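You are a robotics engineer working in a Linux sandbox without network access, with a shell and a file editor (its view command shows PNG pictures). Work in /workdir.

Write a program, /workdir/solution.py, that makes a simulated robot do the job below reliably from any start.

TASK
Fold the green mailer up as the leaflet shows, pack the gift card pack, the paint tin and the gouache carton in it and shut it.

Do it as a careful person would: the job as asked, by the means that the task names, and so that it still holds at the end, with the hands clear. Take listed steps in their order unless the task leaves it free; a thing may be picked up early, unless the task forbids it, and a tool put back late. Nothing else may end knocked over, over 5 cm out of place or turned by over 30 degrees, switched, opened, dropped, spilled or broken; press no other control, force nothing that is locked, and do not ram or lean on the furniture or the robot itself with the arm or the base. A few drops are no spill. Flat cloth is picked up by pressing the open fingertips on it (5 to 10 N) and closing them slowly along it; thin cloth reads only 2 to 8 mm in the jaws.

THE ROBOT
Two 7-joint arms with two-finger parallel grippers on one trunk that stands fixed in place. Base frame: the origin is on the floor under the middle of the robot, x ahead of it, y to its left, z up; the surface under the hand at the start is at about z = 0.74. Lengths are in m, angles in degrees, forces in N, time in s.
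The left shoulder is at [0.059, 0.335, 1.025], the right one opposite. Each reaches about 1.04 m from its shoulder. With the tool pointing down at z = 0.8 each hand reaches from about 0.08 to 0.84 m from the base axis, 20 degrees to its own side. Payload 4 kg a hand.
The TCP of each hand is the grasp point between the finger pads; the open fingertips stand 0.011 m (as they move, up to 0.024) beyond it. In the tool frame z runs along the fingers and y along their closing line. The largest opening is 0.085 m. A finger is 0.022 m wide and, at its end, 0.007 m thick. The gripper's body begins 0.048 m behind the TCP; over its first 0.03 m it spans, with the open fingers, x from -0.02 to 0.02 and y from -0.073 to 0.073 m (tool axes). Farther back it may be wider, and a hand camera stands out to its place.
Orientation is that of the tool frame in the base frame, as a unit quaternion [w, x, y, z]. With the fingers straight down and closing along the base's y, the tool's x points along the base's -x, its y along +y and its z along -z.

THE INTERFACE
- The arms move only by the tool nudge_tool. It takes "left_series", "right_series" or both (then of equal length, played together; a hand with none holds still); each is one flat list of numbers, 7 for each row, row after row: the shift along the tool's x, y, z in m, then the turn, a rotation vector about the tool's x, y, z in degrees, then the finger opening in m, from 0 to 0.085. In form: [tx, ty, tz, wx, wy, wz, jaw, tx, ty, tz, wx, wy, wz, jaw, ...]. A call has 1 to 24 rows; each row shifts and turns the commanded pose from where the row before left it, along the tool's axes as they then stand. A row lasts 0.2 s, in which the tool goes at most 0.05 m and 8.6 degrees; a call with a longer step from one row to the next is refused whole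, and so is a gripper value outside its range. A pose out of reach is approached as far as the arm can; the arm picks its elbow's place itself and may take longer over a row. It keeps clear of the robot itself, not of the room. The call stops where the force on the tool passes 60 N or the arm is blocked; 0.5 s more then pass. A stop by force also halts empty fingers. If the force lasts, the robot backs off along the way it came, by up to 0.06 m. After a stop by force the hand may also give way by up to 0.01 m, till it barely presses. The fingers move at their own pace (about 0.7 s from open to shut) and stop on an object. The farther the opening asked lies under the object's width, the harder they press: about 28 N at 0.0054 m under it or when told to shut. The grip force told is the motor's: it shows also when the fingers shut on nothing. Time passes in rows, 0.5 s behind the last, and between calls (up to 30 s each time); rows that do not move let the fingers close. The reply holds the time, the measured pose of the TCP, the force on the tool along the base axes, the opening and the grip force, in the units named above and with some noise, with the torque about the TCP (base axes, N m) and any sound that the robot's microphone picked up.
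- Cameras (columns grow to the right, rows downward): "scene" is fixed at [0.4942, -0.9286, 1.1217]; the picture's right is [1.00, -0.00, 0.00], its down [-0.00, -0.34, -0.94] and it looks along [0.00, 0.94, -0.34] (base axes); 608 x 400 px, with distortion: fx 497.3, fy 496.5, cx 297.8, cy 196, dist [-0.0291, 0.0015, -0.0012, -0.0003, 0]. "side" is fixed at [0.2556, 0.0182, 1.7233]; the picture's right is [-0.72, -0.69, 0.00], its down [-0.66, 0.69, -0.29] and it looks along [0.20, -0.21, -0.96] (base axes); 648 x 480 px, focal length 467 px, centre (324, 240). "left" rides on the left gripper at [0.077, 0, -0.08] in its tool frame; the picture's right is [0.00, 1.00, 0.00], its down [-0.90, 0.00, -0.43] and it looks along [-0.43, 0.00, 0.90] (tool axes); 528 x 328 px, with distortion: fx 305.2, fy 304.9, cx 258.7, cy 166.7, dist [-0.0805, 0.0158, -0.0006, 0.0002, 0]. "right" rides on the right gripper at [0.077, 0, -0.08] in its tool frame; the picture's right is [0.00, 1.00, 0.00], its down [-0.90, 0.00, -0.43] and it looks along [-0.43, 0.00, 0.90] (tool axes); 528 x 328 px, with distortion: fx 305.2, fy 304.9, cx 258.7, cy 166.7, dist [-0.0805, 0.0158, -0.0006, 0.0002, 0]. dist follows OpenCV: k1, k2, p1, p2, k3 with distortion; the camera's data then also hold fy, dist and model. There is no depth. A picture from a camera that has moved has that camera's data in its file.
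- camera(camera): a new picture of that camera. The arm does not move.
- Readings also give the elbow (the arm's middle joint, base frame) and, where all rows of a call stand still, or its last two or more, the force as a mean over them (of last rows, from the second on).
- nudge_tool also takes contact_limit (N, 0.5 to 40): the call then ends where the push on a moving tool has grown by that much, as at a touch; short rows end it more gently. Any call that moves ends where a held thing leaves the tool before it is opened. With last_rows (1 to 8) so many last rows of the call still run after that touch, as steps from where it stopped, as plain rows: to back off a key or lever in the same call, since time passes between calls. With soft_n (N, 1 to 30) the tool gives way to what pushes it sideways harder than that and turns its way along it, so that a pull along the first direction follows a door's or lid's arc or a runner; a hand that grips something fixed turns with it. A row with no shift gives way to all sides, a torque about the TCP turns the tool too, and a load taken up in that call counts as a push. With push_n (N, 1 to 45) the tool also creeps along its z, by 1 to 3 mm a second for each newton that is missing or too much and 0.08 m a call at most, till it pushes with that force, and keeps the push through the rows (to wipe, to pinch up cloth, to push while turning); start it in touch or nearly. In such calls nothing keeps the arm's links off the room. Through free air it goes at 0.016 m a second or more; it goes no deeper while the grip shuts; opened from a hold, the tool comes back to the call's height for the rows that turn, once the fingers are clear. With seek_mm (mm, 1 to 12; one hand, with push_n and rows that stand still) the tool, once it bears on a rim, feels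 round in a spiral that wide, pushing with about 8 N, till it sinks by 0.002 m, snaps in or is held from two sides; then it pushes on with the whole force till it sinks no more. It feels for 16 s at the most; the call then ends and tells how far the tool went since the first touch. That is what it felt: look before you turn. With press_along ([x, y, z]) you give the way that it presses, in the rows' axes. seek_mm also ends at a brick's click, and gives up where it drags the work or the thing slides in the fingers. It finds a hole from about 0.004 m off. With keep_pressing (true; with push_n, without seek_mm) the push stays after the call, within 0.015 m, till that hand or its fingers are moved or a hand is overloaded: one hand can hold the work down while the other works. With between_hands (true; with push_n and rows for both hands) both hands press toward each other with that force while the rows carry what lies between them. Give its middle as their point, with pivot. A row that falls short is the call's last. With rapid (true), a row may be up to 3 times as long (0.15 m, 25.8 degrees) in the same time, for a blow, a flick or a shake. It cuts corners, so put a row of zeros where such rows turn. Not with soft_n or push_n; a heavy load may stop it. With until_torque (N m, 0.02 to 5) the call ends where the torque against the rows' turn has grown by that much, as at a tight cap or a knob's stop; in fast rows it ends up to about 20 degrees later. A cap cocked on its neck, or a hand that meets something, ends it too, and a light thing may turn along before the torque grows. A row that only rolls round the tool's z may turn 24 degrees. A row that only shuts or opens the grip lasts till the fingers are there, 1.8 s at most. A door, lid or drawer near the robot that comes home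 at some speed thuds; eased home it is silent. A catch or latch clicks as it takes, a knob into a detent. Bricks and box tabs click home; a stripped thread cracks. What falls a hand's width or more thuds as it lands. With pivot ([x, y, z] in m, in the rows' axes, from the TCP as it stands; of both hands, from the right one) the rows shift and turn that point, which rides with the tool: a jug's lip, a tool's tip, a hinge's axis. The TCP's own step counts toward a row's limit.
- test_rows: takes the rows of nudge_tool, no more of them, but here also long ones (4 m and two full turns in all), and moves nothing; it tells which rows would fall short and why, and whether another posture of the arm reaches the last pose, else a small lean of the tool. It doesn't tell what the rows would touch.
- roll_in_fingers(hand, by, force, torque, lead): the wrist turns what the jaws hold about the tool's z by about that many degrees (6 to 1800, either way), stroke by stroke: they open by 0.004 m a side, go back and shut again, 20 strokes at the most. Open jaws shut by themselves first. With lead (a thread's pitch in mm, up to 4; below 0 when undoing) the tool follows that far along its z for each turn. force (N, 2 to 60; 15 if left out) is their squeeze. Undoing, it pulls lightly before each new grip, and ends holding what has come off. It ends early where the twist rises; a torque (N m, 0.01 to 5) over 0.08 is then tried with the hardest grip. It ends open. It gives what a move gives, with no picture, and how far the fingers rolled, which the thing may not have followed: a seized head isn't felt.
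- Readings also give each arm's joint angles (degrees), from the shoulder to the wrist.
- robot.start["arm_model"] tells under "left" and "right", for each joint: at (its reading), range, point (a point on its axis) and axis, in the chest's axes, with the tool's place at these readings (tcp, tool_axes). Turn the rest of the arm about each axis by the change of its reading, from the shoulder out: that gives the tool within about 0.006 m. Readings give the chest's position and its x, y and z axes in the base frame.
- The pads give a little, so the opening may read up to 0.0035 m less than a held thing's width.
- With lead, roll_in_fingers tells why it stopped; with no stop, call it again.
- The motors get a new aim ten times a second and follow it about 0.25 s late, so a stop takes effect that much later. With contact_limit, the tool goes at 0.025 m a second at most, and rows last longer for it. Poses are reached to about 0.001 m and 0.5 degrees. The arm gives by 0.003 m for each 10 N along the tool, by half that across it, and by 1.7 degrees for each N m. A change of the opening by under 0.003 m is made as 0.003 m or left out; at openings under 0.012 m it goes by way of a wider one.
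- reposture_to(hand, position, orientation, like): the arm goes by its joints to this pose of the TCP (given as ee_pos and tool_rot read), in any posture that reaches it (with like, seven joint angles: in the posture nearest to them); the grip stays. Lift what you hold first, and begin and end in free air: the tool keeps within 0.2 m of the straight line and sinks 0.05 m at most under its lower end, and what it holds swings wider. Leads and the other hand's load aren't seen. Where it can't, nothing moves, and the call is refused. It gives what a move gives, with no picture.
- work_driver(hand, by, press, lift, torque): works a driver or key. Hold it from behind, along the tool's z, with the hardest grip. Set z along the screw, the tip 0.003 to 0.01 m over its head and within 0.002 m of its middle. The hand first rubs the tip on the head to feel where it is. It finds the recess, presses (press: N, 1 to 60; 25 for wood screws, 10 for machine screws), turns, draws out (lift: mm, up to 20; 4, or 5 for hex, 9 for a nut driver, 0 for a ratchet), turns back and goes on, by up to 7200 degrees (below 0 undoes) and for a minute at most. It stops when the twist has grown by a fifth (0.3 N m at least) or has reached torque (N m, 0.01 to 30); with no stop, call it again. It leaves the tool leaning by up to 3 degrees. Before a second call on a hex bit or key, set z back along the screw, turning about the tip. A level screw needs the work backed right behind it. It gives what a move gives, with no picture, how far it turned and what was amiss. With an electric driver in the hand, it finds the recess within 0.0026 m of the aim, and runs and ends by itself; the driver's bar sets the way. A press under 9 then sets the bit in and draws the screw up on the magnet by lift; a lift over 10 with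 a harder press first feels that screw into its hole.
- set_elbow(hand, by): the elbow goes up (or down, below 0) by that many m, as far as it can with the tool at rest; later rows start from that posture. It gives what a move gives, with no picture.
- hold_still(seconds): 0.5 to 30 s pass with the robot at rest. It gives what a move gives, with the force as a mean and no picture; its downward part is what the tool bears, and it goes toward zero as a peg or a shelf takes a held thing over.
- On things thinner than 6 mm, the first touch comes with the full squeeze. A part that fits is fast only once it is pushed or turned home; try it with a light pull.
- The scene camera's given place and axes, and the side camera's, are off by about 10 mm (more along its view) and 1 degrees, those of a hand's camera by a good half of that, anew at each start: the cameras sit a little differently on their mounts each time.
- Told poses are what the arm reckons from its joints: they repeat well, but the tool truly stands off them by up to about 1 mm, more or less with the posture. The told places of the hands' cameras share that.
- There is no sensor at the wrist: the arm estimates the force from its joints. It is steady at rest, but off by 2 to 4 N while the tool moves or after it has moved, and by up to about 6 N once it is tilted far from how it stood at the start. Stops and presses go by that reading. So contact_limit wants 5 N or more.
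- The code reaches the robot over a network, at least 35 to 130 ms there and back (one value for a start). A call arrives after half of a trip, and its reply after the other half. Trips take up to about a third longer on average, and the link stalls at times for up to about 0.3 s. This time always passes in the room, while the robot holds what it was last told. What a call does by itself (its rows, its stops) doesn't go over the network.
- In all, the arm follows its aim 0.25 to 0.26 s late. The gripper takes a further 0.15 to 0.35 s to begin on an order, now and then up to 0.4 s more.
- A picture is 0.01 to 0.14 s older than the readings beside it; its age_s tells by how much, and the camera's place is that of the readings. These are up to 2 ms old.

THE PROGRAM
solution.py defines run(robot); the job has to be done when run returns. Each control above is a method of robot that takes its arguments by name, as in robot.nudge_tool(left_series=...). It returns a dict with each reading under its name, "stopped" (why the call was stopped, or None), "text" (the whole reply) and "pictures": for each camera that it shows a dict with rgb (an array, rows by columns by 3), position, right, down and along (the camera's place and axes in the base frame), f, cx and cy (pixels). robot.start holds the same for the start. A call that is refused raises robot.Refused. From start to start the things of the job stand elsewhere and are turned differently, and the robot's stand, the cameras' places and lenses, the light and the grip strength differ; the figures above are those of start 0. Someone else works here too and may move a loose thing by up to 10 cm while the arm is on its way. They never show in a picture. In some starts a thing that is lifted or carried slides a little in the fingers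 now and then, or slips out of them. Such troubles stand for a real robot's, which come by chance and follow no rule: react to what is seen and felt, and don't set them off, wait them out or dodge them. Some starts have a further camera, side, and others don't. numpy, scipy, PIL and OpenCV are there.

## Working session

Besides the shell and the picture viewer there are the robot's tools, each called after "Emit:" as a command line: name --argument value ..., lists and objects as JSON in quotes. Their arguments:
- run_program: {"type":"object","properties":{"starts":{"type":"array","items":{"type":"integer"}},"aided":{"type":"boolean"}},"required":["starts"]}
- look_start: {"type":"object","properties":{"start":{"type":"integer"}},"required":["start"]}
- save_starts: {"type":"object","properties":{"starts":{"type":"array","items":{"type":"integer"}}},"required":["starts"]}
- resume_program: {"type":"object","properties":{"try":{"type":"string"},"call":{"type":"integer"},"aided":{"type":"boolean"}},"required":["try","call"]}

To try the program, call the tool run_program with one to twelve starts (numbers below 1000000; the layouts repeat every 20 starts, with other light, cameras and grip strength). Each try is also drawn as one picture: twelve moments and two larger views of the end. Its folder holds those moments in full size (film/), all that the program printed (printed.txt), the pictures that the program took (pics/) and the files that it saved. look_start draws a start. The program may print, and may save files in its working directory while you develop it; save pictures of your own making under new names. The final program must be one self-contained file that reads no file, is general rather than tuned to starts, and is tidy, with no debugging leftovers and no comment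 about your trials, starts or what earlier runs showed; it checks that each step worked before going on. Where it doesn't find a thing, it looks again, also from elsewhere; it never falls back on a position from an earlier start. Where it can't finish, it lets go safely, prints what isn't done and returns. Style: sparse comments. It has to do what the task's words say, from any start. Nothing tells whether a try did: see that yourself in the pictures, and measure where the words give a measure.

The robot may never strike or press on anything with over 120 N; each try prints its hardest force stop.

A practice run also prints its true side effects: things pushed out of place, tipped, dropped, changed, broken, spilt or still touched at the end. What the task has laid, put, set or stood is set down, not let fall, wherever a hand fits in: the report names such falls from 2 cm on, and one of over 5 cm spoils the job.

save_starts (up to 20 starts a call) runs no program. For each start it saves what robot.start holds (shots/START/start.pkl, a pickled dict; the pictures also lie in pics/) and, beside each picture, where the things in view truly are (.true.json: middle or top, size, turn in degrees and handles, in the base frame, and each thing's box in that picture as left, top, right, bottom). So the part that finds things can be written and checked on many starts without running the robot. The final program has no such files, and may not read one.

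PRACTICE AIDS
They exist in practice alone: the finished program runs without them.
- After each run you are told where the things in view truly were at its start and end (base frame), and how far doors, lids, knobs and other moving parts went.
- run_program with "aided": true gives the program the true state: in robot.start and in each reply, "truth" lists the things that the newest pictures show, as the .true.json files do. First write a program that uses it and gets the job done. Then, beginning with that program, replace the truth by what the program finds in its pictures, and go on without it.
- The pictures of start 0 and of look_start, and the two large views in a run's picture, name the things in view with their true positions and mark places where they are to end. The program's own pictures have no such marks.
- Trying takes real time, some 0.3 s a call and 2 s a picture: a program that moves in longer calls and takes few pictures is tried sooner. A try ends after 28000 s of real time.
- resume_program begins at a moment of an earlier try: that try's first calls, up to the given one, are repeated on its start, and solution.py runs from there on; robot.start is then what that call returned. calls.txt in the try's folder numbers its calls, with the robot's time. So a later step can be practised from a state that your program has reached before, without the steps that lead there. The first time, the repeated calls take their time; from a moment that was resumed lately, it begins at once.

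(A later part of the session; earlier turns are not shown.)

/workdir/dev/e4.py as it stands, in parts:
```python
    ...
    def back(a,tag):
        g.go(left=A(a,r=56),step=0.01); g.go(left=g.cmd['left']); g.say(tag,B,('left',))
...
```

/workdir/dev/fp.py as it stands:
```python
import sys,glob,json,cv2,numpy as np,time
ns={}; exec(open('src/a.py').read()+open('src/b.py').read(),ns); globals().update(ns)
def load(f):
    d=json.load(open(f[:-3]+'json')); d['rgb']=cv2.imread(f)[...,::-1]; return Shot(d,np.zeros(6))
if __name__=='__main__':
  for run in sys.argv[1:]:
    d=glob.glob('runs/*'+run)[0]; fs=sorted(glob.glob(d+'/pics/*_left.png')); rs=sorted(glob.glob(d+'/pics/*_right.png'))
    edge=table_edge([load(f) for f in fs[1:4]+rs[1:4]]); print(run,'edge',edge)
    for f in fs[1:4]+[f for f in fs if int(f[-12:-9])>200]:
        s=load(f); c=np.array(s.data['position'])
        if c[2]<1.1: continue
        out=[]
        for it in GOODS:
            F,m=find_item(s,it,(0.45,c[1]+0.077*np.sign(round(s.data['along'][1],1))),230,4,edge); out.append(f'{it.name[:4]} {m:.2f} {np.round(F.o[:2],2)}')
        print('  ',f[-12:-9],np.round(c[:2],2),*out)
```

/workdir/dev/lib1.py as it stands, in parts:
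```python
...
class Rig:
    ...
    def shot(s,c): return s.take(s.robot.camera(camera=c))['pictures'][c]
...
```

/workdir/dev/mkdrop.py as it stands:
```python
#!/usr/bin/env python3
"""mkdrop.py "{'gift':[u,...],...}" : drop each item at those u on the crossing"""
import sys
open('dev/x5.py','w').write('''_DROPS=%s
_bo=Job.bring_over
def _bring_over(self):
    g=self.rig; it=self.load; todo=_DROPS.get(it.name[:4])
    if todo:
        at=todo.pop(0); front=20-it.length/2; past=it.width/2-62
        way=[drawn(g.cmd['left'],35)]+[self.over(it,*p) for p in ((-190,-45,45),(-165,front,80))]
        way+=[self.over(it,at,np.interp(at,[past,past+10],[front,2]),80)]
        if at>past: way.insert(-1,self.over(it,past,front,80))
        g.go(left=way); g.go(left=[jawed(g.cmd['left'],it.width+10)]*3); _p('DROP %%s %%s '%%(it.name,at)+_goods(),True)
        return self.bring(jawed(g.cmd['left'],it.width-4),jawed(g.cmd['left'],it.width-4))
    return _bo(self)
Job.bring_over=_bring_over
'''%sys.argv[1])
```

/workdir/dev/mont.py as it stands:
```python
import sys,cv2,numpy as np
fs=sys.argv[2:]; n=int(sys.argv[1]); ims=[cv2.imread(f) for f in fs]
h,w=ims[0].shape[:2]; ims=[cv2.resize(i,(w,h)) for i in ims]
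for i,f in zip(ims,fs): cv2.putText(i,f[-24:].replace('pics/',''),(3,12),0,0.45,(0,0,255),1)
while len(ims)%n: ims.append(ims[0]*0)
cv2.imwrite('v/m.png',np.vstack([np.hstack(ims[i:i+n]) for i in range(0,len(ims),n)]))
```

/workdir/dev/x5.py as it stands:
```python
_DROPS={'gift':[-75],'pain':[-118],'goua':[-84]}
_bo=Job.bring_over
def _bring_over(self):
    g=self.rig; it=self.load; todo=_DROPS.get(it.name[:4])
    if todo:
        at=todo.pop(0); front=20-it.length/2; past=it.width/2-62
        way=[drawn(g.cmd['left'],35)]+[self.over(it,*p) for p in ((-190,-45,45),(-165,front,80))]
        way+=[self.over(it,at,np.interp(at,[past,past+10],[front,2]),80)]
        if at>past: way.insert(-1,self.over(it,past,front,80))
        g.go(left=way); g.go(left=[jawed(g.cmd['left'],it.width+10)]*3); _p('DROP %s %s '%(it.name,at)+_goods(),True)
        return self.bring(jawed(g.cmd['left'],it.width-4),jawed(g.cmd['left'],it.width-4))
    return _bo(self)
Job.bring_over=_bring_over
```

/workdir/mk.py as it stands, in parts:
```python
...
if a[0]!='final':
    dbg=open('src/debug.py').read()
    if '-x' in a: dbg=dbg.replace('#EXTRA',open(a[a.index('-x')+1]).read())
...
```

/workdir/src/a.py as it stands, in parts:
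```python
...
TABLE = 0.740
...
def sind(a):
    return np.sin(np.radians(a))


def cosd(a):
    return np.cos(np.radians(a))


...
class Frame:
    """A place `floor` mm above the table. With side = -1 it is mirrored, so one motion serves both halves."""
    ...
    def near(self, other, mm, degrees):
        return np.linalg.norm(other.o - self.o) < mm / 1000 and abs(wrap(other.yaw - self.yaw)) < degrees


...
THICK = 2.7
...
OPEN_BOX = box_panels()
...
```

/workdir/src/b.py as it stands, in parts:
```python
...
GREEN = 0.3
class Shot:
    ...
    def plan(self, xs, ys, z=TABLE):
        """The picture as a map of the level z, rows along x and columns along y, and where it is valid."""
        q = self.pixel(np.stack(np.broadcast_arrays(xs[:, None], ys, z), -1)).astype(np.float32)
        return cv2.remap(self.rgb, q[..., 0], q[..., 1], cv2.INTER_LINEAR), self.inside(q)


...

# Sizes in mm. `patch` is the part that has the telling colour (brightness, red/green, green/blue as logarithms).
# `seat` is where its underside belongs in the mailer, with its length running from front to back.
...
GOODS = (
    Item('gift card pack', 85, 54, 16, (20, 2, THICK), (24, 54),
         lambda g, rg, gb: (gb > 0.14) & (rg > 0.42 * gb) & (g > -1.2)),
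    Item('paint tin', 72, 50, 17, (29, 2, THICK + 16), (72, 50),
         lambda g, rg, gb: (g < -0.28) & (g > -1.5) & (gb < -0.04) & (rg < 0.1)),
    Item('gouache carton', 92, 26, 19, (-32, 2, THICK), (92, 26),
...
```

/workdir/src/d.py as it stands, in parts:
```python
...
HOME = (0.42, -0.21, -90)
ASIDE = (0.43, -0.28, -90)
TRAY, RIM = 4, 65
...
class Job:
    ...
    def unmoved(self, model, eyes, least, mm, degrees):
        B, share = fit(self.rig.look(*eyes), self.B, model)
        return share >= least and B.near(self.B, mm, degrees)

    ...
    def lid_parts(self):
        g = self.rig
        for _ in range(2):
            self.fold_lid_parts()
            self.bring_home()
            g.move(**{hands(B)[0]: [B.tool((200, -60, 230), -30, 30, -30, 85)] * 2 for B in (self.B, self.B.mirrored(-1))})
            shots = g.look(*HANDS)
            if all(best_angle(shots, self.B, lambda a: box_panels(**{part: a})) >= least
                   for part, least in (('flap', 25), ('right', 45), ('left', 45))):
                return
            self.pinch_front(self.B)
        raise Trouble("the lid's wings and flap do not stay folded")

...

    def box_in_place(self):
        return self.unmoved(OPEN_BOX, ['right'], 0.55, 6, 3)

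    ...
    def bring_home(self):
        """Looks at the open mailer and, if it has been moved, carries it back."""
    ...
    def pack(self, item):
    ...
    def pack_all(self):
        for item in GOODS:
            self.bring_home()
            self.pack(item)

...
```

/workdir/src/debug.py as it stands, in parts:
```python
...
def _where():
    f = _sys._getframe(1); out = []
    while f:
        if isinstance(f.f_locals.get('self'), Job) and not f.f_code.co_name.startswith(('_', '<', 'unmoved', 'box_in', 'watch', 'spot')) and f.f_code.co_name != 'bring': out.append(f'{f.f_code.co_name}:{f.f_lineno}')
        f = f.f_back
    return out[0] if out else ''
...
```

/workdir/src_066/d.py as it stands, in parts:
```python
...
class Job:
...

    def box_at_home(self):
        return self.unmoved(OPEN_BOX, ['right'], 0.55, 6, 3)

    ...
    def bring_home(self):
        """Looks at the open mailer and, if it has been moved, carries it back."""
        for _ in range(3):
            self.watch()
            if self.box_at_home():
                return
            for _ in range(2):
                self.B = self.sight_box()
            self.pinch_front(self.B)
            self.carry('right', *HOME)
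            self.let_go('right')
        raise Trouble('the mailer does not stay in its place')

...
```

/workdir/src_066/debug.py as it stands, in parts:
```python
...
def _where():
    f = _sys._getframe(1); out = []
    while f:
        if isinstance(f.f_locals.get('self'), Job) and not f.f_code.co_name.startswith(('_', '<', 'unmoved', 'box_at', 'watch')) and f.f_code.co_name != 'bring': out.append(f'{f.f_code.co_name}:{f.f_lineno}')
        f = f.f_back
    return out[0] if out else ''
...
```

Emit:
resume_program --try "055_start29" --call 193 --aided true

```text
start 29: the program ran to its end; ended at 534 s after 97 calls; force stops 0; side effects: none; picture: runs/070_start29/film.png
truly, at the start (base frame, m): green mailer middle [0.4, -0.213, 0.741], turned -118.0 degrees; gift card pack middle [0.437, 0.161, 0.752], turned -78.0 degrees; green mailer inside top [0.404, -0.215, 0.743], turned -118.0 degrees; paint tin middle [0.35, 0.14, 0.752], turned -73.0 degrees; gouache carton middle [0.518, 0.181, 0.753], turned -74.0 degrees; goods tray middle [0.433, 0.16, 0.745], turned -76.0 degrees; green mailer back wall middle [0.476, -0.254, 0.741], turned to -0.0 degrees (shut 90.0, open 0.0); green mailer left back ear middle [0.526, -0.157, 0.741], turned to 0.0 degrees (shut 90.0, open 0.0); green mailer lid middle [0.55, -0.293, 0.741], turned to -0.0 degrees (shut 90.0, open 0.0); green mailer left lid wing middle [0.597, -0.205, 0.741], turned to 0.0 degrees (shut 90.0, open 0.0); green mailer left outer wall middle [0.457, -0.108, 0.741], turned to -0.0 degrees (shut 90.0, open 0.0); green mailer right back ear middle [0.424, -0.349, 0.741], turned to 0.0 degrees (shut 90.0, open 0.0); green mailer right lid wing middle [0.503, -0.382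, 0.741], turned to 0.0 degrees (shut 90.0, open 0.0); green mailer left inner wall middle [0.489, -0.047, 0.741], turned to 0.0 degrees (shut 90.0, open 0.0); green mailer left wall top middle [0.473, -0.077, 0.741], turned to 0.0 degrees (shut 90.0, open 0.0); green mailer tuck flap middle [0.621, -0.331, 0.741], turned to -0.0 degrees (shut 90.0, open 0.0)
truly, at the end (base frame, m): green mailer middle [0.43, -0.282, 0.741], turned -90.0 degrees; gift card pack middle [0.43, -0.302, 0.751], turned -180.0 degrees; green mailer inside top [0.434, -0.282, 0.743], turned -90.0 degrees; paint tin middle [0.432, -0.304, 0.767], turned -180.0 degrees; gouache carton middle [0.518, 0.181, 0.753], turned -74.0 degrees; green mailer right lid wing middle [0.489, -0.356, 0.862], turned to 97.5 degrees (shut 90.0, open 0.0); green mailer lid middle [0.509, -0.282, 0.85], turned to -29.3 degrees (shut 90.0, open 0.0); green mailer right wall top middle [0.43, -0.367, 0.805], turned to 89.5 degrees (shut 90.0, open 0.0); green mailer front wall middle [0.376, -0.282, 0.773], turned to 90.0 degrees (shut 90.0, open 0.0); green mailer back wall middle [0.484, -0.282, 0.773], turned to 90.2 degrees (shut 90.0, open 0.0); green mailer right outer wall middle [0.43, -0.371, 0.773], turned to 89.6 degrees (shut 90.0, open 0.0); green mailer left lid wing middle [0.489, -0.208, 0.862], turned to 96.9 degrees (shut 90.0, open 0.0); green mailer left wall top middle [0.43, -0.197, 0.804], turned to 90.6 degrees (shut 90.0, open 0.0); green mailer tuck flap middle [0.525, -0.282, 0.922], turned to 49.0 degrees (shut 90.0, open 0.0); green mailer left inner wall middle [0.43, -0.201, 0.773], turned to 88.7 degrees (shut 90.0, open 0.0); green mailer left outer wall middle [0.43, -0.194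, 0.773], turned to 89.6 degrees (shut 90.0, open 0.0)
truly, parts that move: green mailer back wall turns from 90 (shut) to 0 (open) degrees: -0 at the start, -0 to 90.3 on the way, 90.2 at the end; green mailer left back ear turns from 90 (shut) to 0 (open) degrees: 0 at the start, 0 to 89.5 on the way, 89.5 at the end; green mailer lid turns from 90 (shut) to 0 (open) degrees: -0 at the start, -29.3 to -0 on the way, -29.3 at the end; green mailer left lid wing turns from 90 (shut) to 0 (open) degrees: 0 at the start, 0 to 96.9 on the way, 96.9 at the end; green mailer left outer wall turns from 90 (shut) to 0 (open) degrees: -0 at the start, -0 to 89.6 on the way, 89.6 at the end; green mailer right back ear turns from 90 (shut) to 0 (open) degrees: 0 at the start, 0 to 89.5 on the way, 89.5 at the end; green mailer right lid wing turns from 90 (shut) to 0 (open) degrees: 0 at the start, 0 to 97.5 on the way, 97.5 at the end; green mailer left inner wall turns from 90 (shut) to 0 (open) degrees: 0 at the start, 0 to 88.7 on the way, 88.7 at the end
DROP gift card pack -75 gift [-76 -22 74] -91 3 pain [-350 -70 12] 17 0 goua [-391 98 13] 16 0
DROP paint tin -118 gift [22 1 11] -89 0 pain [-120 -14 8] -95 0 goua [-391 98 13] 16 0
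Stopped, as a move fell short: out of reach. Not done: pack the goods; shut the lid
END | box 2,-0,0 llw=97 l=-29 rlw=98 tf=49 gift [22 0 11] -90 0 pain [24 2 27] -90 0 goua [-461 88 13] 16 0
```

```bash
cd /workdir && cut -c1-190 runs/070_start29/trace.txt | sed -E 's/ goua \[[^]]*\] -?[0-9]+ [0-9]+$//' | grep -v "floor 65 match 0.[0-3]" | sed -n 8,140p
```

```text
[8] t=402.5 approach:987 | l [-373 20 39] w=78.3 gift [-371 17 12] 12 0 pain [-350 -70 12] 17 0
 ITEM approach:988 gift card pack floor 4 match 0.93 at [0.438 0.162] -78 truth-fit [0.4 -0.6 8. ] 0 tilt 0
[10] t=404.8 grasp:972 | l [-372 19 10] w=72.5 gift [-371 17 12] 12 0 pain [-350 -70 12] 17 0
[11] t=406.3 grasp:977 | l [-372 20 10] w=53.9 gift [-371 20 13] 11 0 pain [-350 -70 12] 17 0
[12] t=410.6 pack:1084 | l [-76 -23 85] w=53.9 gift [-76 -24 87] -89 0 pain [-350 -70 12] 17 0
[13] t=412.2 pack:1084 | l [-76 -22 88] w=64.4 gift [-76 -22 74] -91 3 pain [-350 -70 12] 17 0
DROP gift card pack -75 gift [-76 -22 74] -91 3 pain [-350 -70 12] 17 0
[14] t=413.5 pack:1084 | l [-76 -22 85] w=50.5 gift [-76 -22 74] -91 3 pain [-350 -70 12] 17 0
[15] t=414.3 look_in:1062 | l [-76 -22 85] w=50.5 gift [-76 -22 74] -91 3 pain [-350 -70 12] 17 0
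[16] t=415.6 look_in:1064 | l [19 -30 105] w=61.2 gift [-76 -22 74] -91 3 pain [-350 -70 12] 17 0
 ITEM look_in:1065 gift card pack floor 2.7 match 0.52 at [0.437 -0.118] -86 truth-fit [13.2 -40. 71.3] 85 tilt 3
 ITEM look_in:1065 gift card pack floor 65 match 0.86 at [0.399 -0.134] -182 truth-fit [1.5 -0.4 9. ] 1 tilt 3
[18] t=417.9 pack:1089 | l [-191 -54 106] w=61.2 gift [-76 -22 74] -91 3 pain [-350 -70 12] 17 0
[19] t=420.2 sightings:953 | l [-191 -54 291] w=61.2 | box -1,0,0 llw=97 l=-29 rlw=98 tf=49
[20] t=424.1 sightings:954 | l [-361 31 299] w=85.0 | box -1,0,0 llw=97 l=-29 rlw=98 tf=49
 ITEM sightings:955 gift card pack floor 4 match 0.10 at [0.332 0.13 ] -166 truth-fit [0.3 272. 70. ] -15 tilt 3
[22] t=425.4 sightings:953 | l [-361 31 299] w=85.0 | box -1,0,0 llw=97 l=-29 rlw=98 tf=49
[23] t=428.6 sightings:954 | l [-211 0 299] w=85.0 | box -1,0,0 llw=97 l=-29 rlw=98 tf=49
 ITEM sightings:955 gift card pack floor 4 match 0.77 at [0.411 -0.162] -182 truth-fit [13.5 -28. 70. ] 1 tilt 3
 ITEM sightings:955 gift card pack floor 65 match 0.90 at [0.399 -0.134] -182 truth-fit [1.5 -0.4 9. ] 1 tilt 3
[25] t=431.5 approach:987 | l [-77 -20 171] w=78.3 gift [-76 -22 74] -91 3 pain [-350 -70 12] 17 0
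 ITEM approach:988 gift card pack floor 4 match 0.53 at [0.428 -0.147] -188 truth-fit [31.4 -8.2 70. ] 7 tilt 3
 ITEM approach:988 gift card pack floor 65 match 0.87 at [0.399 -0.134] -182 truth-fit [1.5 -0.4 9. ] 1 tilt 3
[27] t=433.7 approach:987 | l [-77 -21 100] w=78.3 gift [-76 -22 74] -91 3 pain [-350 -70 12] 17 0
 ITEM approach:988 gift card pack floor 4 match 0.55 at [0.441 -0.109] -88 truth-fit [23.5 -44.3 70. ] 87 tilt 3
 ITEM approach:988 gift card pack floor 65 match 0.87 at [0.399 -0.134] -184 truth-fit [1.5 -0.4 9. ] 3 tilt 3
[29] t=435.9 grasp:972 | l [-77 -20 70] w=71.9 gift [-76 -22 74] -91 3 pain [-350 -70 12] 17 0
[30] t=437.6 grasp:977 | l [-77 -20 70] w=54.5 gift [-77 -22 74] -92 3 pain [-350 -70 12] 17 0
[31] t=438.3 bring_over:1035 | l [-77 -20 105] w=54.5 gift [-78 -22 109] -92 3 pain [-350 -70 12] 17 0
[32] t=439.7 bring_over:1035 | l [-191 -45 51] w=54.5 gift [-192 -47 54] -90 3 pain [-350 -70 12] 17 0
 FIT bring_over:1037 share 0.82 shift [-2.6 1.7] 0.1 truth-fit [1.6 -1.7] -0.1
[34] t=442.1 bring_over:1038 | l [19 1 85] w=54.5 gift [19 -1 88] -90 3 pain [-350 -70 12] 17 0
 FIT bring_over:1040 share 0.77 shift [-2.8 1.8] -0.0 truth-fit [1.8 -1.8] 0.0
[36] t=445.1 set_down:1052 | l [19 2 26] w=54.5 gift [18 0 29] -90 3 pain [-350 -70 12] 17 0
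[37] t=447.2 set_down:1053 | l [20 3 9] e=[0 1 4] w=54.5 gift [19 0 12] -90 2 pain [-350 -70 12] 17 0
[38] t=449.2 set_down:1054 | l [20 3 10] e=[0 1 4] w=61.2 gift [22 1 11] -89 0 pain [-350 -70 12] 17 0
[39] t=450.9 look_in:1062 | l [19 2 80] w=61.2 gift [22 1 11] -89 0 pain [-350 -70 12] 17 0
[40] t=451.9 look_in:1064 | l [19 -29 105] w=61.2 gift [22 1 11] -89 0 pain [-350 -70 12] 17 0
 ITEM look_in:1065 gift card pack floor 2.7 match 0.89 at [0.424 -0.23 ] -178 truth-fit [2.6 1.4 8.3] -1 tilt 0
 ITEM look_in:1065 gift card pack floor 65 match 0.46 at [0.386 -0.224] -170 truth-fit [-33.2 13.5 -54. ] -9 tilt 0
[42] t=454.1 pack:1089 | l [-191 -55 105] w=61.2 gift [22 1 11] -89 0 pain [-350 -70 12] 17 0
[43] t=455.0 bring_home:929 | r [150 -45 175] w=85.0 | box 1,-0,0 llw=97 l=-29 rlw=98 tf=49
 FIT bring_home:931 share 0.84 shift [-0.1 1.4] 0.5 truth-fit [1.1 -1.4] -0.5
[45] t=456.6 sightings:953 | l [-191 -54 292] w=61.2 | box 1,-0,0 llw=97 l=-29 rlw=98 tf=49
[46] t=459.9 sightings:954 | l [-361 31 298] w=85.0 | box 1,-0,0 llw=97 l=-29 rlw=98 tf=49
 ITEM sightings:955 paint tin floor 4 match 0.83 at [0.354 0.139] -74 truth-fit [-1.9 -3.1 8. ] 1 tilt 0
[48] t=463.1 approach:987 | l [-350 -66 110] w=74.5 gift [22 1 11] -89 0 pain [-350 -70 12] 17 0
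 ITEM approach:988 paint tin floor 4 match 0.84 at [0.351 0.139] -74 truth-fit [-1.1 -0.2 8. ] 1 tilt 0
[50] t=464.6 approach:987 | l [-350 -69 41] w=74.5 gift [22 1 11] -89 0 pain [-350 -70 12] 17 0
 ITEM approach:988 paint tin floor 4 match 0.82 at [0.351 0.137] -74 truth-fit [-2.5 0.2 8. ] 1 tilt 0
[52] t=466.9 grasp:972 | l [-350 -69 11] w=68.4 gift [22 1 11] -89 0 pain [-350 -70 12] 17 0
[53] t=468.4 grasp:977 | l [-350 -69 11] w=49.9 gift [22 1 11] -89 0 pain [-351 -69 13] 16 0
[54] t=472.7 pack:1084 | l [-119 -15 86] w=49.9 gift [22 1 11] -89 0 pain [-119 -15 87] -90 0
[55] t=474.3 pack:1084 | l [-119 -15 89] w=60.3 gift [22 1 11] -89 0 pain [-120 -14 8] -95 0
DROP paint tin -118 gift [22 1 11] -89 0 pain [-120 -14 8] -95 0
[56] t=475.8 pack:1084 | l [-119 -15 86] w=46.4 gift [22 1 11] -89 0 pain [-120 -14 8] -95 0
[57] t=476.6 look_in:1062 | l [-119 -15 86] w=46.4 gift [22 1 11] -89 0 pain [-120 -14 8] -95 0
[58] t=479.3 look_in:1064 | l [28 -30 106] w=57.1 gift [22 1 11] -89 0 pain [-120 -14 8] -95 0
 ITEM look_in:1065 paint tin floor 18.7 match 0.27 at [0.386 -0.082] -90 truth-fit [8. 20. -10.7] 85 tilt 0
[60] t=482.2 pack:1089 | l [-190 -55 106] w=57.1 gift [22 1 11] -89 0 pain [-120 -14 8] -95 0
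[61] t=484.5 sightings:953 | l [-191 -54 290] w=57.1 | box 1,-0,0 llw=97 l=-29 rlw=98 tf=49
[62] t=487.7 sightings:954 | l [-361 31 298] w=85.0 | box 1,-0,0 llw=97 l=-29 rlw=98 tf=49
 ITEM sightings:955 paint tin floor 4 match 0.08 at [0.739 0.439] -38 truth-fit [63.3 -621.9 4. ] 33 tilt 0
[64] t=489.1 sightings:953 | l [-361 31 298] w=85.0 | box 1,-0,0 llw=97 l=-29 rlw=98 tf=49
[65] t=492.2 sightings:954 | l [-211 1 299] w=85.0 | box 1,-0,0 llw=97 l=-29 rlw=98 tf=49
 ITEM sightings:955 paint tin floor 4 match 0.88 at [0.408 -0.089] -184 truth-fit [1.4 1.1 4. ] -1 tilt 0
 ITEM sightings:955 paint tin floor 65 match 0.62 at [0.393 -0.073] -194 truth-fit [-16.2 13.5 -57. ] 9 tilt 0
[67] t=493.9 pick:1010 | l [-261 0 299] w=85.0 gift [22 1 11] -89 0 pain [-120 -14 8] -95 0
[68] t=494.8 sight_box:913 | r [150 -45 175] w=85.0 | box 1,-0,0 llw=97 l=-29 rlw=98 tf=49
 FIT sight:564 share 0.84 shift [-0.1 1.4] 0.5 truth-fit [1.1 -1.4] -0.5
[70] t=495.9 sight_box:913 | r [150 -45 175] w=85.0 | box 1,-1,-0 llw=97 l=-29 rlw=98 tf=49
 FIT sight:564 share 0.83 shift [-0.2 0. ] -0.0 truth-fit [1.3 -1.4] -0.5
[72] t=497.5 pinch_front:819 | r [62 -53 110] w=29.6 | box 1,-1,-0 llw=97 l=-29 rlw=98 tf=49
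[73] t=499.2 pinch_front:820 | r [62 -53 36] w=29.6 | box 1,-1,-0 l=-29 rlw=98
[74] t=500.9 pinch_front:821 | r [62 -54 37] w=2.9 | box 1,1,-0 l=-29 rlw=98
[75] t=502.5 carry:663 | r [133 -46 37] w=2.9 | box 72,8,-0 l=-29 rlw=98
[76] t=504.0 let_go:657 | r [63 -54 37] w=24.1 | box 2,-0,0 l=-29 rlw=98
[77] t=505.0 let_go:658 | r [63 -54 108] w=24.1 | box 2,-0,0 llw=97 l=-29 rlw=98 tf=49
[78] t=506.5 shift_box:925 | r [151 -45 175] w=85.0 | box 2,-0,0 llw=97 l=-29 rlw=98 tf=49
[79] t=508.2 approach:987 | l [-192 -22 110] w=74.5 gift [22 0 11] -90 0 pain [-190 -24 8] -95 0
 ITEM approach:988 paint tin floor 4 match 0.94 at [0.404 -0.089] -186 truth-fit [-1.6 0.8 4. ] 1 tilt 0
[81] t=509.7 approach:987 | l [-191 -25 41] w=74.5 gift [22 0 11] -90 0 pain [-190 -24 8] -95 0
 ITEM approach:988 paint tin floor 4 match 0.93 at [0.403 -0.089] -184 truth-fit [-3.1 0.8 4. ] -1 tilt 0
[83] t=511.9 grasp:972 | l [-192 -25 10] w=68.4 gift [22 0 11] -90 0 pain [-190 -24 8] -95 0
[84] t=513.4 grasp:977 | l [-192 -24 9] w=49.9 gift [22 0 11] -90 0 pain [-192 -23 9] -96 0
[85] t=514.3 bring_over:1035 | l [-192 -24 45] w=49.9 gift [22 0 11] -90 0 pain [-192 -23 44] -96 0
[86] t=515.0 bring_over:1035 | l [-191 -44 51] w=49.9 gift [22 0 11] -90 0 pain [-191 -43 50] -90 0
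 FIT bring_over:1037 share 0.83 shift [0.6 1.2] 0.1 truth-fit [1.4 -1.2] -0.1
 NOTE 88 ['left hand out of reach, approached as far as the arm can: row 9 (row 9: joint 4 at its end (1 is at the shoulder); short by 0.016 m and 0.0 degrees)']
[88] t=518.0 bring_over:1038 | l [11 2 86] e=[-18 0 0] w=49.9 gift [22 0 11] -90 0 pain [11 4 85] -90 0
 FIT bring_over:1040 share 0.76 shift [0.3 1.4] 0.2 truth-fit [1.7 -1.4] -0.2
 NOTE 90 ['left hand out of reach, approached as far as the arm can: row 3 (row 3: joint 4 at its end (1 is at the shoulder); short by 0.012 m and 1.0 degrees)']
[90] t=519.7 set_down:1052 | l [19 1 64] e=[-11 -1 21] w=49.9 gift [22 0 11] -90 0 pain [18 3 63] -90 0
 NOTE 91 ['left hand out of reach, approached as far as the arm can: row 12 (row 12: joint 4 at its end (1 is at the shoulder); short by 0.004 m and 1.0 degrees)']
[91] t=523.4 set_down:1053 | l [24 0 33] e=[-5 -3 12] w=49.9 gift [22 0 11] -90 0 pain [24 1 33] -90 1
[92] t=525.0 set_down:1054 | l [24 0 35] w=57.1 gift [22 0 11] -90 0 pain [24 2 27] -90 0
 NOTE 93 ['left hand out of reach, approached as far as the arm can: row 2 (row 2: joint 4 at its end (1 is at the shoulder); short by 0.012 m and 0.0 degrees)']
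[93] t=525.9 look_in:1062 | l [22 -1 68] e=[-2 -1 -12] w=57.1 gift [22 0 11] -90 0 pain [24 2 27] -90 0
[94] t=527.5 withdraw:1194 | l [22 -1 73] w=73.1 | box 2,-0,0 llw=97 l=-29 rlw=98 tf=49
 NOTE 95 ['left hand out of reach, approached as far as the arm can: row 4 (row 4: joint 4 at its end (1 is at the shoulder); short by 0.011 m and 0.0 degrees)']
[95] t=529.4 withdraw:1195 | l [20 -2 102] e=[0 -1 -51] w=73.1 | box 2,-0,0 llw=97 l=-29 rlw=98 tf=49
[96] t=530.6 withdraw:1194 | r [150 -45 175] w=85.0 | box 2,-0,0 llw=97 l=-29 rlw=98 tf=49
[97] t=534.3 withdraw:1195 | r [174 -50 252] w=85.0 | box 2,-0,0 llw=97 l=-29 rlw=98 tf=49
END | box 2,-0,0 llw=97 l=-29 rlw=98 tf=49 gift [22 0 11] -90 0 pain [24 2 27] -90 0
```

```bash
cd /workdir && python3 - <<'E'
def sub(f,a,b):
    s=open(f).read(); assert s.count(a)==1,(f,a); open(f,'w').write(s.replace(a,b))
D='src/d.py'
sub(D,"ASIDE = (0.43, -0.28, -90)","ASIDE = (0.39, -0.275, -90)")
s=open(D).read().replace('box_in_place','box_at_home'); open(D,'w').write(s)
sub(D,"if self.B.near(Frame(*HOME), 10, 5) and self.box_at_home():","if self.box_at_home():")
sub(D,"        return self.unmoved(OPEN_BOX, ['right'], 0.55, 6, 3)","        return self.B.near(Frame(*HOME), 10, 5) and self.unmoved(OPEN_BOX, ['right'], 0.55, 6, 3)")
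sub(D,'''        for item in GOODS:
            self.bring_home()
            self.pack(item)''','''        self.bring_home()
        for item in GOODS:
            self.pack(item)''')
sub('src/debug.py',"'box_in'","'box_at'")
E
cat > tv.sh <<'E'
#!/bin/bash
d=$(ls -d runs/* | tail -1); [ -n "$1" ] && d=$(ls -d runs/*$1)
grep -vE "floor 65 match 0.[0-4]|FIT|sightings:9[0-9]+ \||pinch_front|let_go|sight_box|close_lid|brace" $d/trace.txt | sed -E 's/ (goua \[-(3|4)|pain \[-(3|4)|gift \[-(3|4))[^]]*\] -?[0-9]+ 0//g; s/gift card pack|paint tin|gouache carton//; s/ t=[0-9.]+//' | cut -c1-170
E
chmod +x tv.sh; dev/mkdrop.py "{'gift':[-100,-45],'pain':[-70],'goua':[-95,-70]}" && ./mk.py dbg -x dev/x5.py -r 055_start29 391.4 pack_all
```

```text
try 055_start29 call 193 391.4
```

Emit:
resume_program --try "055_start29" --call 193 --aided true

```text
start 29: the program ran to its end; ended at 487 s after 54 calls; force stops 0; side effects: kit cards was dropped, not set down; gift card pack was let fall 8 cm into its place; picture: runs/071_start29/film.png
truly, at the start (base frame, m): green mailer middle [0.4, -0.213, 0.741], turned -118.0 degrees; gift card pack middle [0.437, 0.161, 0.752], turned -78.0 degrees; green mailer inside top [0.404, -0.215, 0.743], turned -118.0 degrees; paint tin middle [0.35, 0.14, 0.752], turned -73.0 degrees; gouache carton middle [0.518, 0.181, 0.753], turned -74.0 degrees; goods tray middle [0.433, 0.16, 0.745], turned -76.0 degrees; green mailer back wall middle [0.476, -0.254, 0.741], turned to -0.0 degrees (shut 90.0, open 0.0); green mailer left back ear middle [0.526, -0.157, 0.741], turned to 0.0 degrees (shut 90.0, open 0.0); green mailer lid middle [0.55, -0.293, 0.741], turned to -0.0 degrees (shut 90.0, open 0.0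); green mailer left lid wing middle [0.597, -0.205, 0.741], turned to 0.0 degrees (shut 90.0, open 0.0); green mailer left outer wall middle [0.457, -0.108, 0.741], turned to -0.0 degrees (shut 90.0, open 0.0); green mailer right back ear middle [0.424, -0.349, 0.741], turned to 0.0 degrees (shut 90.0, open 0.0); green mailer right lid wing middle [0.503, -0.382, 0.741], turned to 0.0 degrees (shut 90.0, open 0.0); green mailer left inner wall middle [0.489, -0.047, 0.741], turned to 0.0 degrees (shut 90.0, open 0.0); green mailer left wall top middle [0.473, -0.077, 0.741], turned to 0.0 degrees (shut 90.0, open 0.0); green mailer tuck flap middle [0.621, -0.331, 0.741], turned to -0.0 degrees (shut 90.0, open 0.0)
truly, at the end (base frame, m): green mailer middle [0.42, -0.21, 0.741], turned -90.0 degrees; gift card pack middle [0.397, -0.075, 0.748], turned -180.0 degrees; green mailer inside top [0.424, -0.21, 0.743], turned -90.0 degrees; paint tin middle [0.35, 0.14, 0.752], turned -73.0 degrees; gouache carton middle [0.518, 0.181, 0.753], turned -74.0 degrees; green mailer right lid wing middle [0.48, -0.283, 0.862], turned to 97.5 degrees (shut 90.0, open 0.0); green mailer right wall top middle [0.42, -0.295, 0.805], turned to 89.5 degrees (shut 90.0, open 0.0); green mailer tuck flap middle [0.515, -0.209, 0.922], turned to 49.0 degrees (shut 90.0, open 0.0); green mailer right outer wall middle [0.42, -0.298, 0.773], turned to 89.6 degrees (shut 90.0, open 0.0); green mailer lid middle [0.499, -0.209, 0.85], turned to -29.2 degrees (shut 90.0, open 0.0); green mailer left lid wing middle [0.479, -0.135, 0.862], turned to 96.9 degrees (shut 90.0, open 0.0); green mailer front wall middle [0.366, -0.21, 0.773], turned to 90.1 degrees (shut 90.0, open 0.0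); green mailer back wall middle [0.474, -0.209, 0.773], turned to 90.3 degrees (shut 90.0, open 0.0); green mailer left wall top middle [0.42, -0.124, 0.804], turned to 90.6 degrees (shut 90.0, open 0.0); green mailer left inner wall middle [0.42, -0.128, 0.773], turned to 88.7 degrees (shut 90.0, open 0.0); green mailer left outer wall middle [0.42, -0.121, 0.773], turned to 89.6 degrees (shut 90.0, open 0.0)
truly, parts that move: green mailer back wall turns from 90 (shut) to 0 (open) degrees: -0 at the start, -0 to 90.3 on the way, 90.3 at the end; green mailer left back ear turns from 90 (shut) to 0 (open) degrees: 0 at the start, 0 to 89.5 on the way, 89.5 at the end; green mailer lid turns from 90 (shut) to 0 (open) degrees: -0 at the start, -29.2 to -0 on the way, -29.2 at the end; green mailer left lid wing turns from 90 (shut) to 0 (open) degrees: 0 at the start, 0 to 96.9 on the way, 96.9 at the end; green mailer left outer wall turns from 90 (shut) to 0 (open) degrees: -0 at the start, -0 to 89.6 on the way, 89.6 at the end; green mailer right back ear turns from 90 (shut) to 0 (open) degrees: 0 at the start, 0 to 89.5 on the way, 89.5 at the end; green mailer right lid wing turns from 90 (shut) to 0 (open) degrees: 0 at the start, 0 to 97.5 on the way, 97.5 at the end; green mailer left inner wall turns from 90 (shut) to 0 (open) degrees: 0 at the start, 0 to 88.7 on the way, 88.7 at the end
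DROP gift card pack -100 gift [-135 -23 8] -90 180 pain [-350 -70 12] 17 0 goua [-391 98 13] 16 0
Stopped, as the gift card pack is not to be seen. Not done: pack the goods; shut the lid
END | box 0,0,0 llw=97 l=-29 rlw=98 tf=49 gift [-135 -23 8] -90 180 pain [-350 -70 12] 17 0 goua [-391 98 13] 16 0
```

```bash
cd /workdir && ./tv.sh | sed -n 8,150p
```

```text
[11] grasp:977 | l [-373 19 10] w=54.5
[12] pack:1084 | l [-101 -22 85] w=54.5 gift [-101 -23 87] -89 0
[13] pack:1084 | l [-102 -22 88] w=64.4 gift [-135 -23 8] -90 180
DROP  -100 gift [-135 -23 8] -90 180
[14] pack:1084 | l [-102 -22 85] w=50.5 gift [-135 -23 8] -90 180
[15] look_in:1062 | l [-102 -22 85] w=50.5 gift [-135 -23 8] -90 180
[16] look_in:1064 | l [19 -29 106] w=61.2 gift [-135 -23 8] -90 180
 ITEM look_in:1065  floor 2.7 match 0.12 at [0.387 -0.12 ] -160 truth-fit [-24.1 -38.6 5.3] -20 tilt 180
[18] pack:1089 | l [-191 -54 105] w=61.2 gift [-135 -23 8] -90 180
 ITEM sightings:955  floor 4 match 0.10 at [0.332 0.13 ] -166 truth-fit [-13. 214.5 4. ] -14 tilt 180
 ITEM sightings:955  floor 4 match 0.09 at [0.332 0.133] -166 truth-fit [-12.3 217.4 4. ] -14 tilt 180
 ITEM sightings:955  floor 4 match 0.06 at [0.505 0.198] -160 truth-fit [194.9 219.6 4. ] -20 tilt 180
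 ITEM sightings:955  floor 4 match 0.12 at [0.504 0.208] -194 truth-fit [34.9 300.4 4. ] 14 tilt 180
 ITEM sightings:955  floor 4 match 0.19 at [0.596 -0.171] -160 truth-fit [154.6 -158.4 4. ] -20 tilt 180
 ITEM sightings:955  floor 4 match 0.10 at [0.332 0.128] -166 truth-fit [-13.4 213.1 4. ] -14 tilt 180
 ITEM sightings:955  floor 4 match 0.09 at [0.332 0.133] -166 truth-fit [-12.3 217.4 4. ] -14 tilt 180
 ITEM sightings:955  floor 4 match 0.06 at [0.504 0.201] -174 truth-fit [134.8 263.4 4. ] -6 tilt 180
 ITEM sightings:955  floor 4 match 0.11 at [0.52 0.214] -132 truth-fit [297.1 102. 4. ] -48 tilt 180
 ITEM sightings:955  floor 4 match 0.18 at [0.595 -0.132] -198 truth-fit [205.9 7. 4. ] 18 tilt 180
[51] withdraw:1194 | l [-111 0 299] w=85.0 | box 0,0,0 llw=97 l=-29 rlw=98 tf=49
[52] withdraw:1195 | l [-112 0 379] w=85.0 | box 0,0,0 llw=97 l=-29 rlw=98 tf=49
[53] withdraw:1194 | r [150 -45 175] w=85.0 | box 0,0,0 llw=97 l=-29 rlw=98 tf=49
[54] withdraw:1195 | r [174 -49 251] w=85.0 | box 0,0,0 llw=97 l=-29 rlw=98 tf=49
END | box 0,0,0 llw=97 l=-29 rlw=98 tf=49 gift [-135 -23 8] -90 180
```

```bash
cd /workdir && python3 dev/mont.py 3 $(ls runs/071_start29/pics/*_left.png | sed -n '5,10p')
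```

```text
(no output)
```

View /workdir/v/m.png

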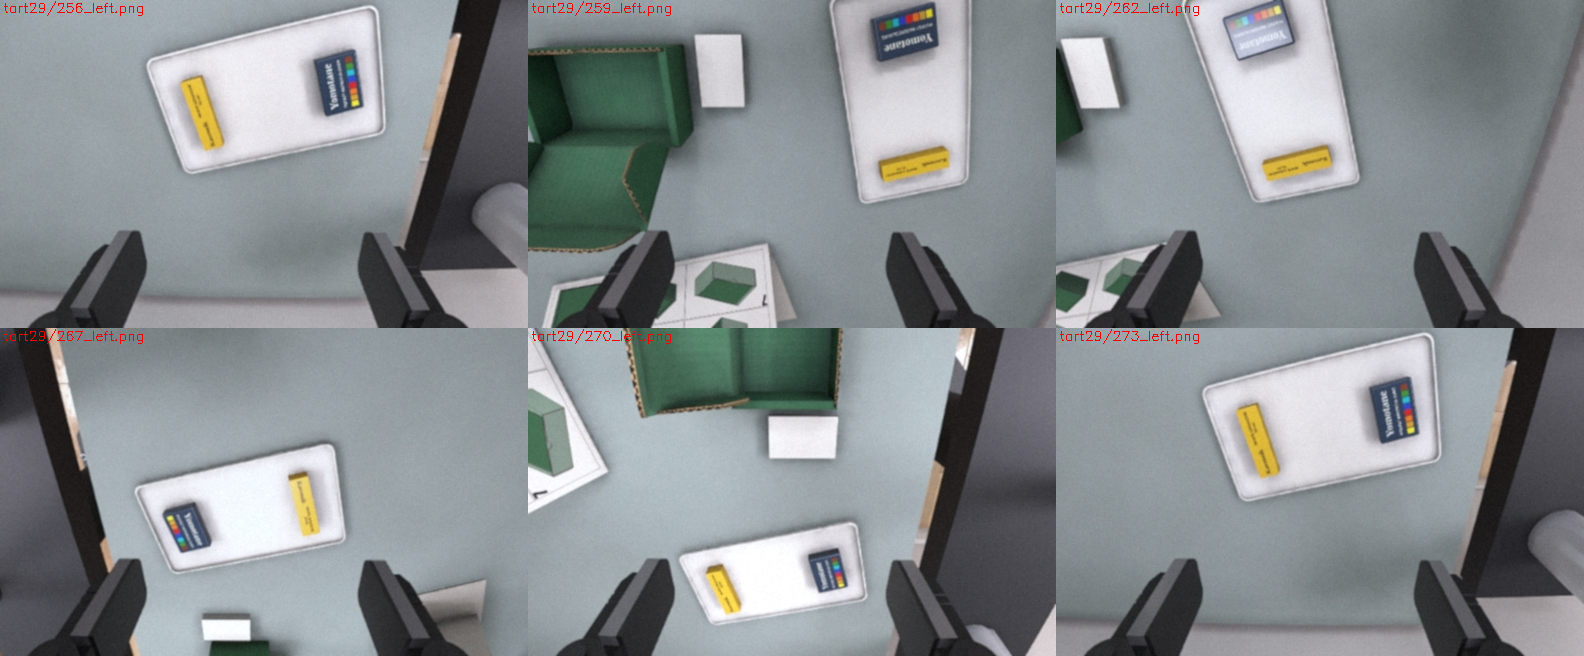

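```bash
cd /workdir && python3 - <<'E'
s=open('src/b.py').read()
i=s.index("# Sizes in mm. `patch`")
s=s[:i]+'''def pale_patch(image):
    disc = cv2.getStructuringElement(cv2.MORPH_ELLIPSE, (51, 51))
    return cv2.morphologyEx(image, cv2.MORPH_TOPHAT, disc) > 0.18


# Sizes in mm. `seat` is where the underside belongs in the mailer, the length running from front to back.
# A look is a patch's size, its weight and its colour (brightness, red/green, green/blue as logarithms).
Item = namedtuple('Item', 'name length width tall seat looks')
GOODS = (
    Item('gift card pack', 85, 54, 16, (20, 2, THICK),
         [((24, 54), 1, lambda g, rg, gb: (gb > 0.14) & (rg > 0.42 * gb) & (g > -1.2)),
          ((85, 54), 0.7, lambda g, rg, gb: pale_patch(g + rg) & (np.abs(gb) < 0.14))]),
    Item('paint tin', 72, 50, 17, (29, 2, THICK + 16),
         [((72, 50), 1, lambda g, rg, gb: (g < -0.28) & (g > -1.5) & (gb < -0.04) & (rg < 0.1))]),
    Item('gouache carton', 92, 26, 19, (-32, 2, THICK),
         [((92, 26), 1, lambda g, rg, gb: (gb > 0.22) & (rg < 0.42 * gb) & (rg > -0.1))]))


def find_item(shot, item, near, span, floor, edge):
    """The frame (u along its length) of the item lying at height `floor` behind the table's edge, and its match."""
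    cell = 1.5
    xs, ys = [c + np.arange(-span - 60, span + 60, cell) / 1000 for c in near[:2]]
    im, ok = shot.plan(xs, ys, TABLE + (floor + 0.9 * item.tall) / 1000)
    plain = shot.rgb[(shot.green < GREEN / 2) & (shot.rgb.min(2) >= 0.7 * shot.rgb.max(2))]
    white = np.percentile(plain, 85, axis=0) + 1
    r, g, b = np.moveaxis(np.log(cv2.GaussianBlur(im, (0, 0), 0.8) / white + 0.03), 2, 0)
    k, best = np.arange(-42, 43) * cell, (0, *near[:2], -90)
    for (length, width), weight, colour in item.looks:
        mask = np.uint8(colour(g, r - g, g - b) & ok & (xs[:, None] > edge + 0.02))
        for contour in cv2.findContours(mask, cv2.RETR_EXTERNAL, cv2.CHAIN_APPROX_SIMPLE)[0]:
            if cv2.contourArea(contour) * cell ** 2 < 1.6 * length * width:
                cv2.fillPoly(mask, [contour], 1)
        for yaw in range(-200, -20, 2):
            beyond = np.maximum(np.abs(k[:, None] * cosd(yaw) + k * sind(yaw)) - length / 2,
                                np.abs(k * cosd(yaw) - k[:, None] * sind(yaw)) - width / 2)
            core, whole = [np.clip((m - beyond) / cell + 0.5, 0, 1) for m in (0, 9)]
            score = weight * cv2.filter2D(np.float32(mask), -1, core / core.sum() - (whole - core) / (whole - core).sum())
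            i, j = np.unravel_index(score.argmax(), score.shape)
            best = max(best, (score[i, j], xs[i], ys[j], yaw))
    return Frame(*best[1:], floor=floor), best[0]


'''
open('src/b.py','w').write(s)
E
cat > dev/fp2.py <<'E'
import sys; sys.path.insert(0,'dev')
from fp import *
it=GOODS[0]._replace(looks=GOODS[0].looks[1:])
for run in sys.argv[1:]:
    d=glob.glob('runs/*'+run)[0]; fs=sorted(glob.glob(d+'/pics/*_left.png')); out=[]
    for f in [f for f in fs if int(f[-12:-9])>238][:int(13)]:
        s=load(f); c=np.array(s.data['position']); a=np.array(s.data['along']); p=c+a*(c[2]-0.75)/0.9
        F,m=find_item(s,it,(0.45,p[1]) if c[2]>1.1 else p,230 if c[2]>1.1 else 120,4,0.26); out.append(f'{f[-12:-9]}{"H" if c[2]>1.1 else ""}:{m:.2f}'+(f'@{F.o[0]:.2f},{F.o[1]:.2f}' if m>0.38 else ''))
    print(run,*out)
E
time python3 dev/fp2.py 071_start29 9_start117 9_start118 7_start100 9_start113 8_start110 8_start107 8_start106 7_start105
```

```text
071_start29 239H:0.47@0.64,0.54 241:0.40@0.32,0.09 243:0.44@0.32,0.20 252:0.42@0.55,-0.11 256H:0.49@0.32,0.54 259H:0.46@0.36,0.08 262H:0.43@0.36,0.09 267H:0.62@0.40,-0.06 270H:0.64@0.40,-0.08 273H:0.50@0.64,0.54 277H:0.46@0.40,-0.08 280H:0.43@0.36,0.09 284H:0.58@0.40,-0.06
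9_start117 247:0.08 254H:0.38@0.29,0.09 256:0.39@0.33,0.10 258:0.43@0.34,0.21 266:0.36 270H:0.40@0.56,0.12 272:0.45@0.31,0.35 275:0.15 279:0.40@0.31,0.19
9_start118 239H:0.37 241:0.36 243:0.41@0.44,0.22 252:0.41@0.34,-0.09 257H:0.44@0.40,0.21 259:0.43@0.37,0.19 262:0.55@0.31,0.14 265:0.45@0.37,0.20 268:0.53@0.31,0.15 272:0.42@0.37,0.21 275:0.53@0.31,0.16 278:0.42@0.37,0.21 281:0.48@0.32,0.34
7_start100 253:0.35 260H:0.45@0.31,0.09 262:0.42@0.32,0.08 265:0.40@0.32,0.19 278:0.48@0.48,-0.05 283H:0.45@0.31,0.09 285:0.40@0.32,0.06 287:0.42@0.32,0.18 300:0.48@0.33,-0.26 305H:0.39@0.53,0.21 307:0.36 309:0.42@0.51,0.22 318:0.43@0.55,-0.27
9_start113 243H:0.46@0.32,0.07 245:0.48@0.32,0.07 247:0.42@0.34,0.07 261:0.47@0.54,-0.12 265H:0.54@0.32,0.07 267:0.55@0.32,0.07 269:0.45@0.32,0.07 276:0.41@0.54,-0.14 280H:0.52@0.32,0.07 282:0.49@0.32,0.07 284:0.43@0.32,0.07 298:0.43@0.33,-0.26 302H:0.41@0.66,0.54
8_start110 240:0.44@0.31,0.08 242:0.43@0.32,0.19 256:0.49@0.33,-0.27 260H:0.45@0.31,0.09 262:0.40@0.32,0.06 264:0.42@0.32,0.19 272:0.50@0.33,-0.27 276H:0.38 278:0.44@0.42,0.06 282:0.49@0.31,0.02 284:0.36 297:0.50@0.33,-0.27 302H:0.40@0.54,0.10
8_start107 246H:0.37 248:0.40@0.33,0.05 250:0.42@0.55,0.20 264:0.50@0.32,-0.27 268H:0.41@0.34,0.16 270:0.44@0.36,0.06 272:0.39@0.32,0.05 286:0.49@0.33,-0.27 290H:0.37 292:0.37 294:0.37 308:0.50@0.33,-0.17
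8_start106 239:0.06 246H:0.42@0.47,0.06 248:0.38@0.31,0.19 251:0.49@0.37,0.16 264:0.37 269H:0.42@0.34,0.18 271:0.40@0.33,0.17 273:0.41@0.32,0.18 286:0.43@0.44,-0.06 291H:0.43@0.47,0.06 293:0.39@0.52,0.37 295:0.38 309:0.40@0.55,-0.27
7_start105 250:0.06 257H:0.38 259:0.36 261:0.44@0.45,0.16 275:0.49@0.35,-0.24 279H:0.44@0.42,0.16 281:0.36 284:0.38@0.42,0.15 297:0.48@0.35,-0.24 302H:0.39@0.61,0.20 304:0.39@0.61,0.18 306:0.46@0.41,0.28 320:0.47@0.35,-0.17
real	0m36.569s
user	0m36.128s
sys	0m0.300s
```

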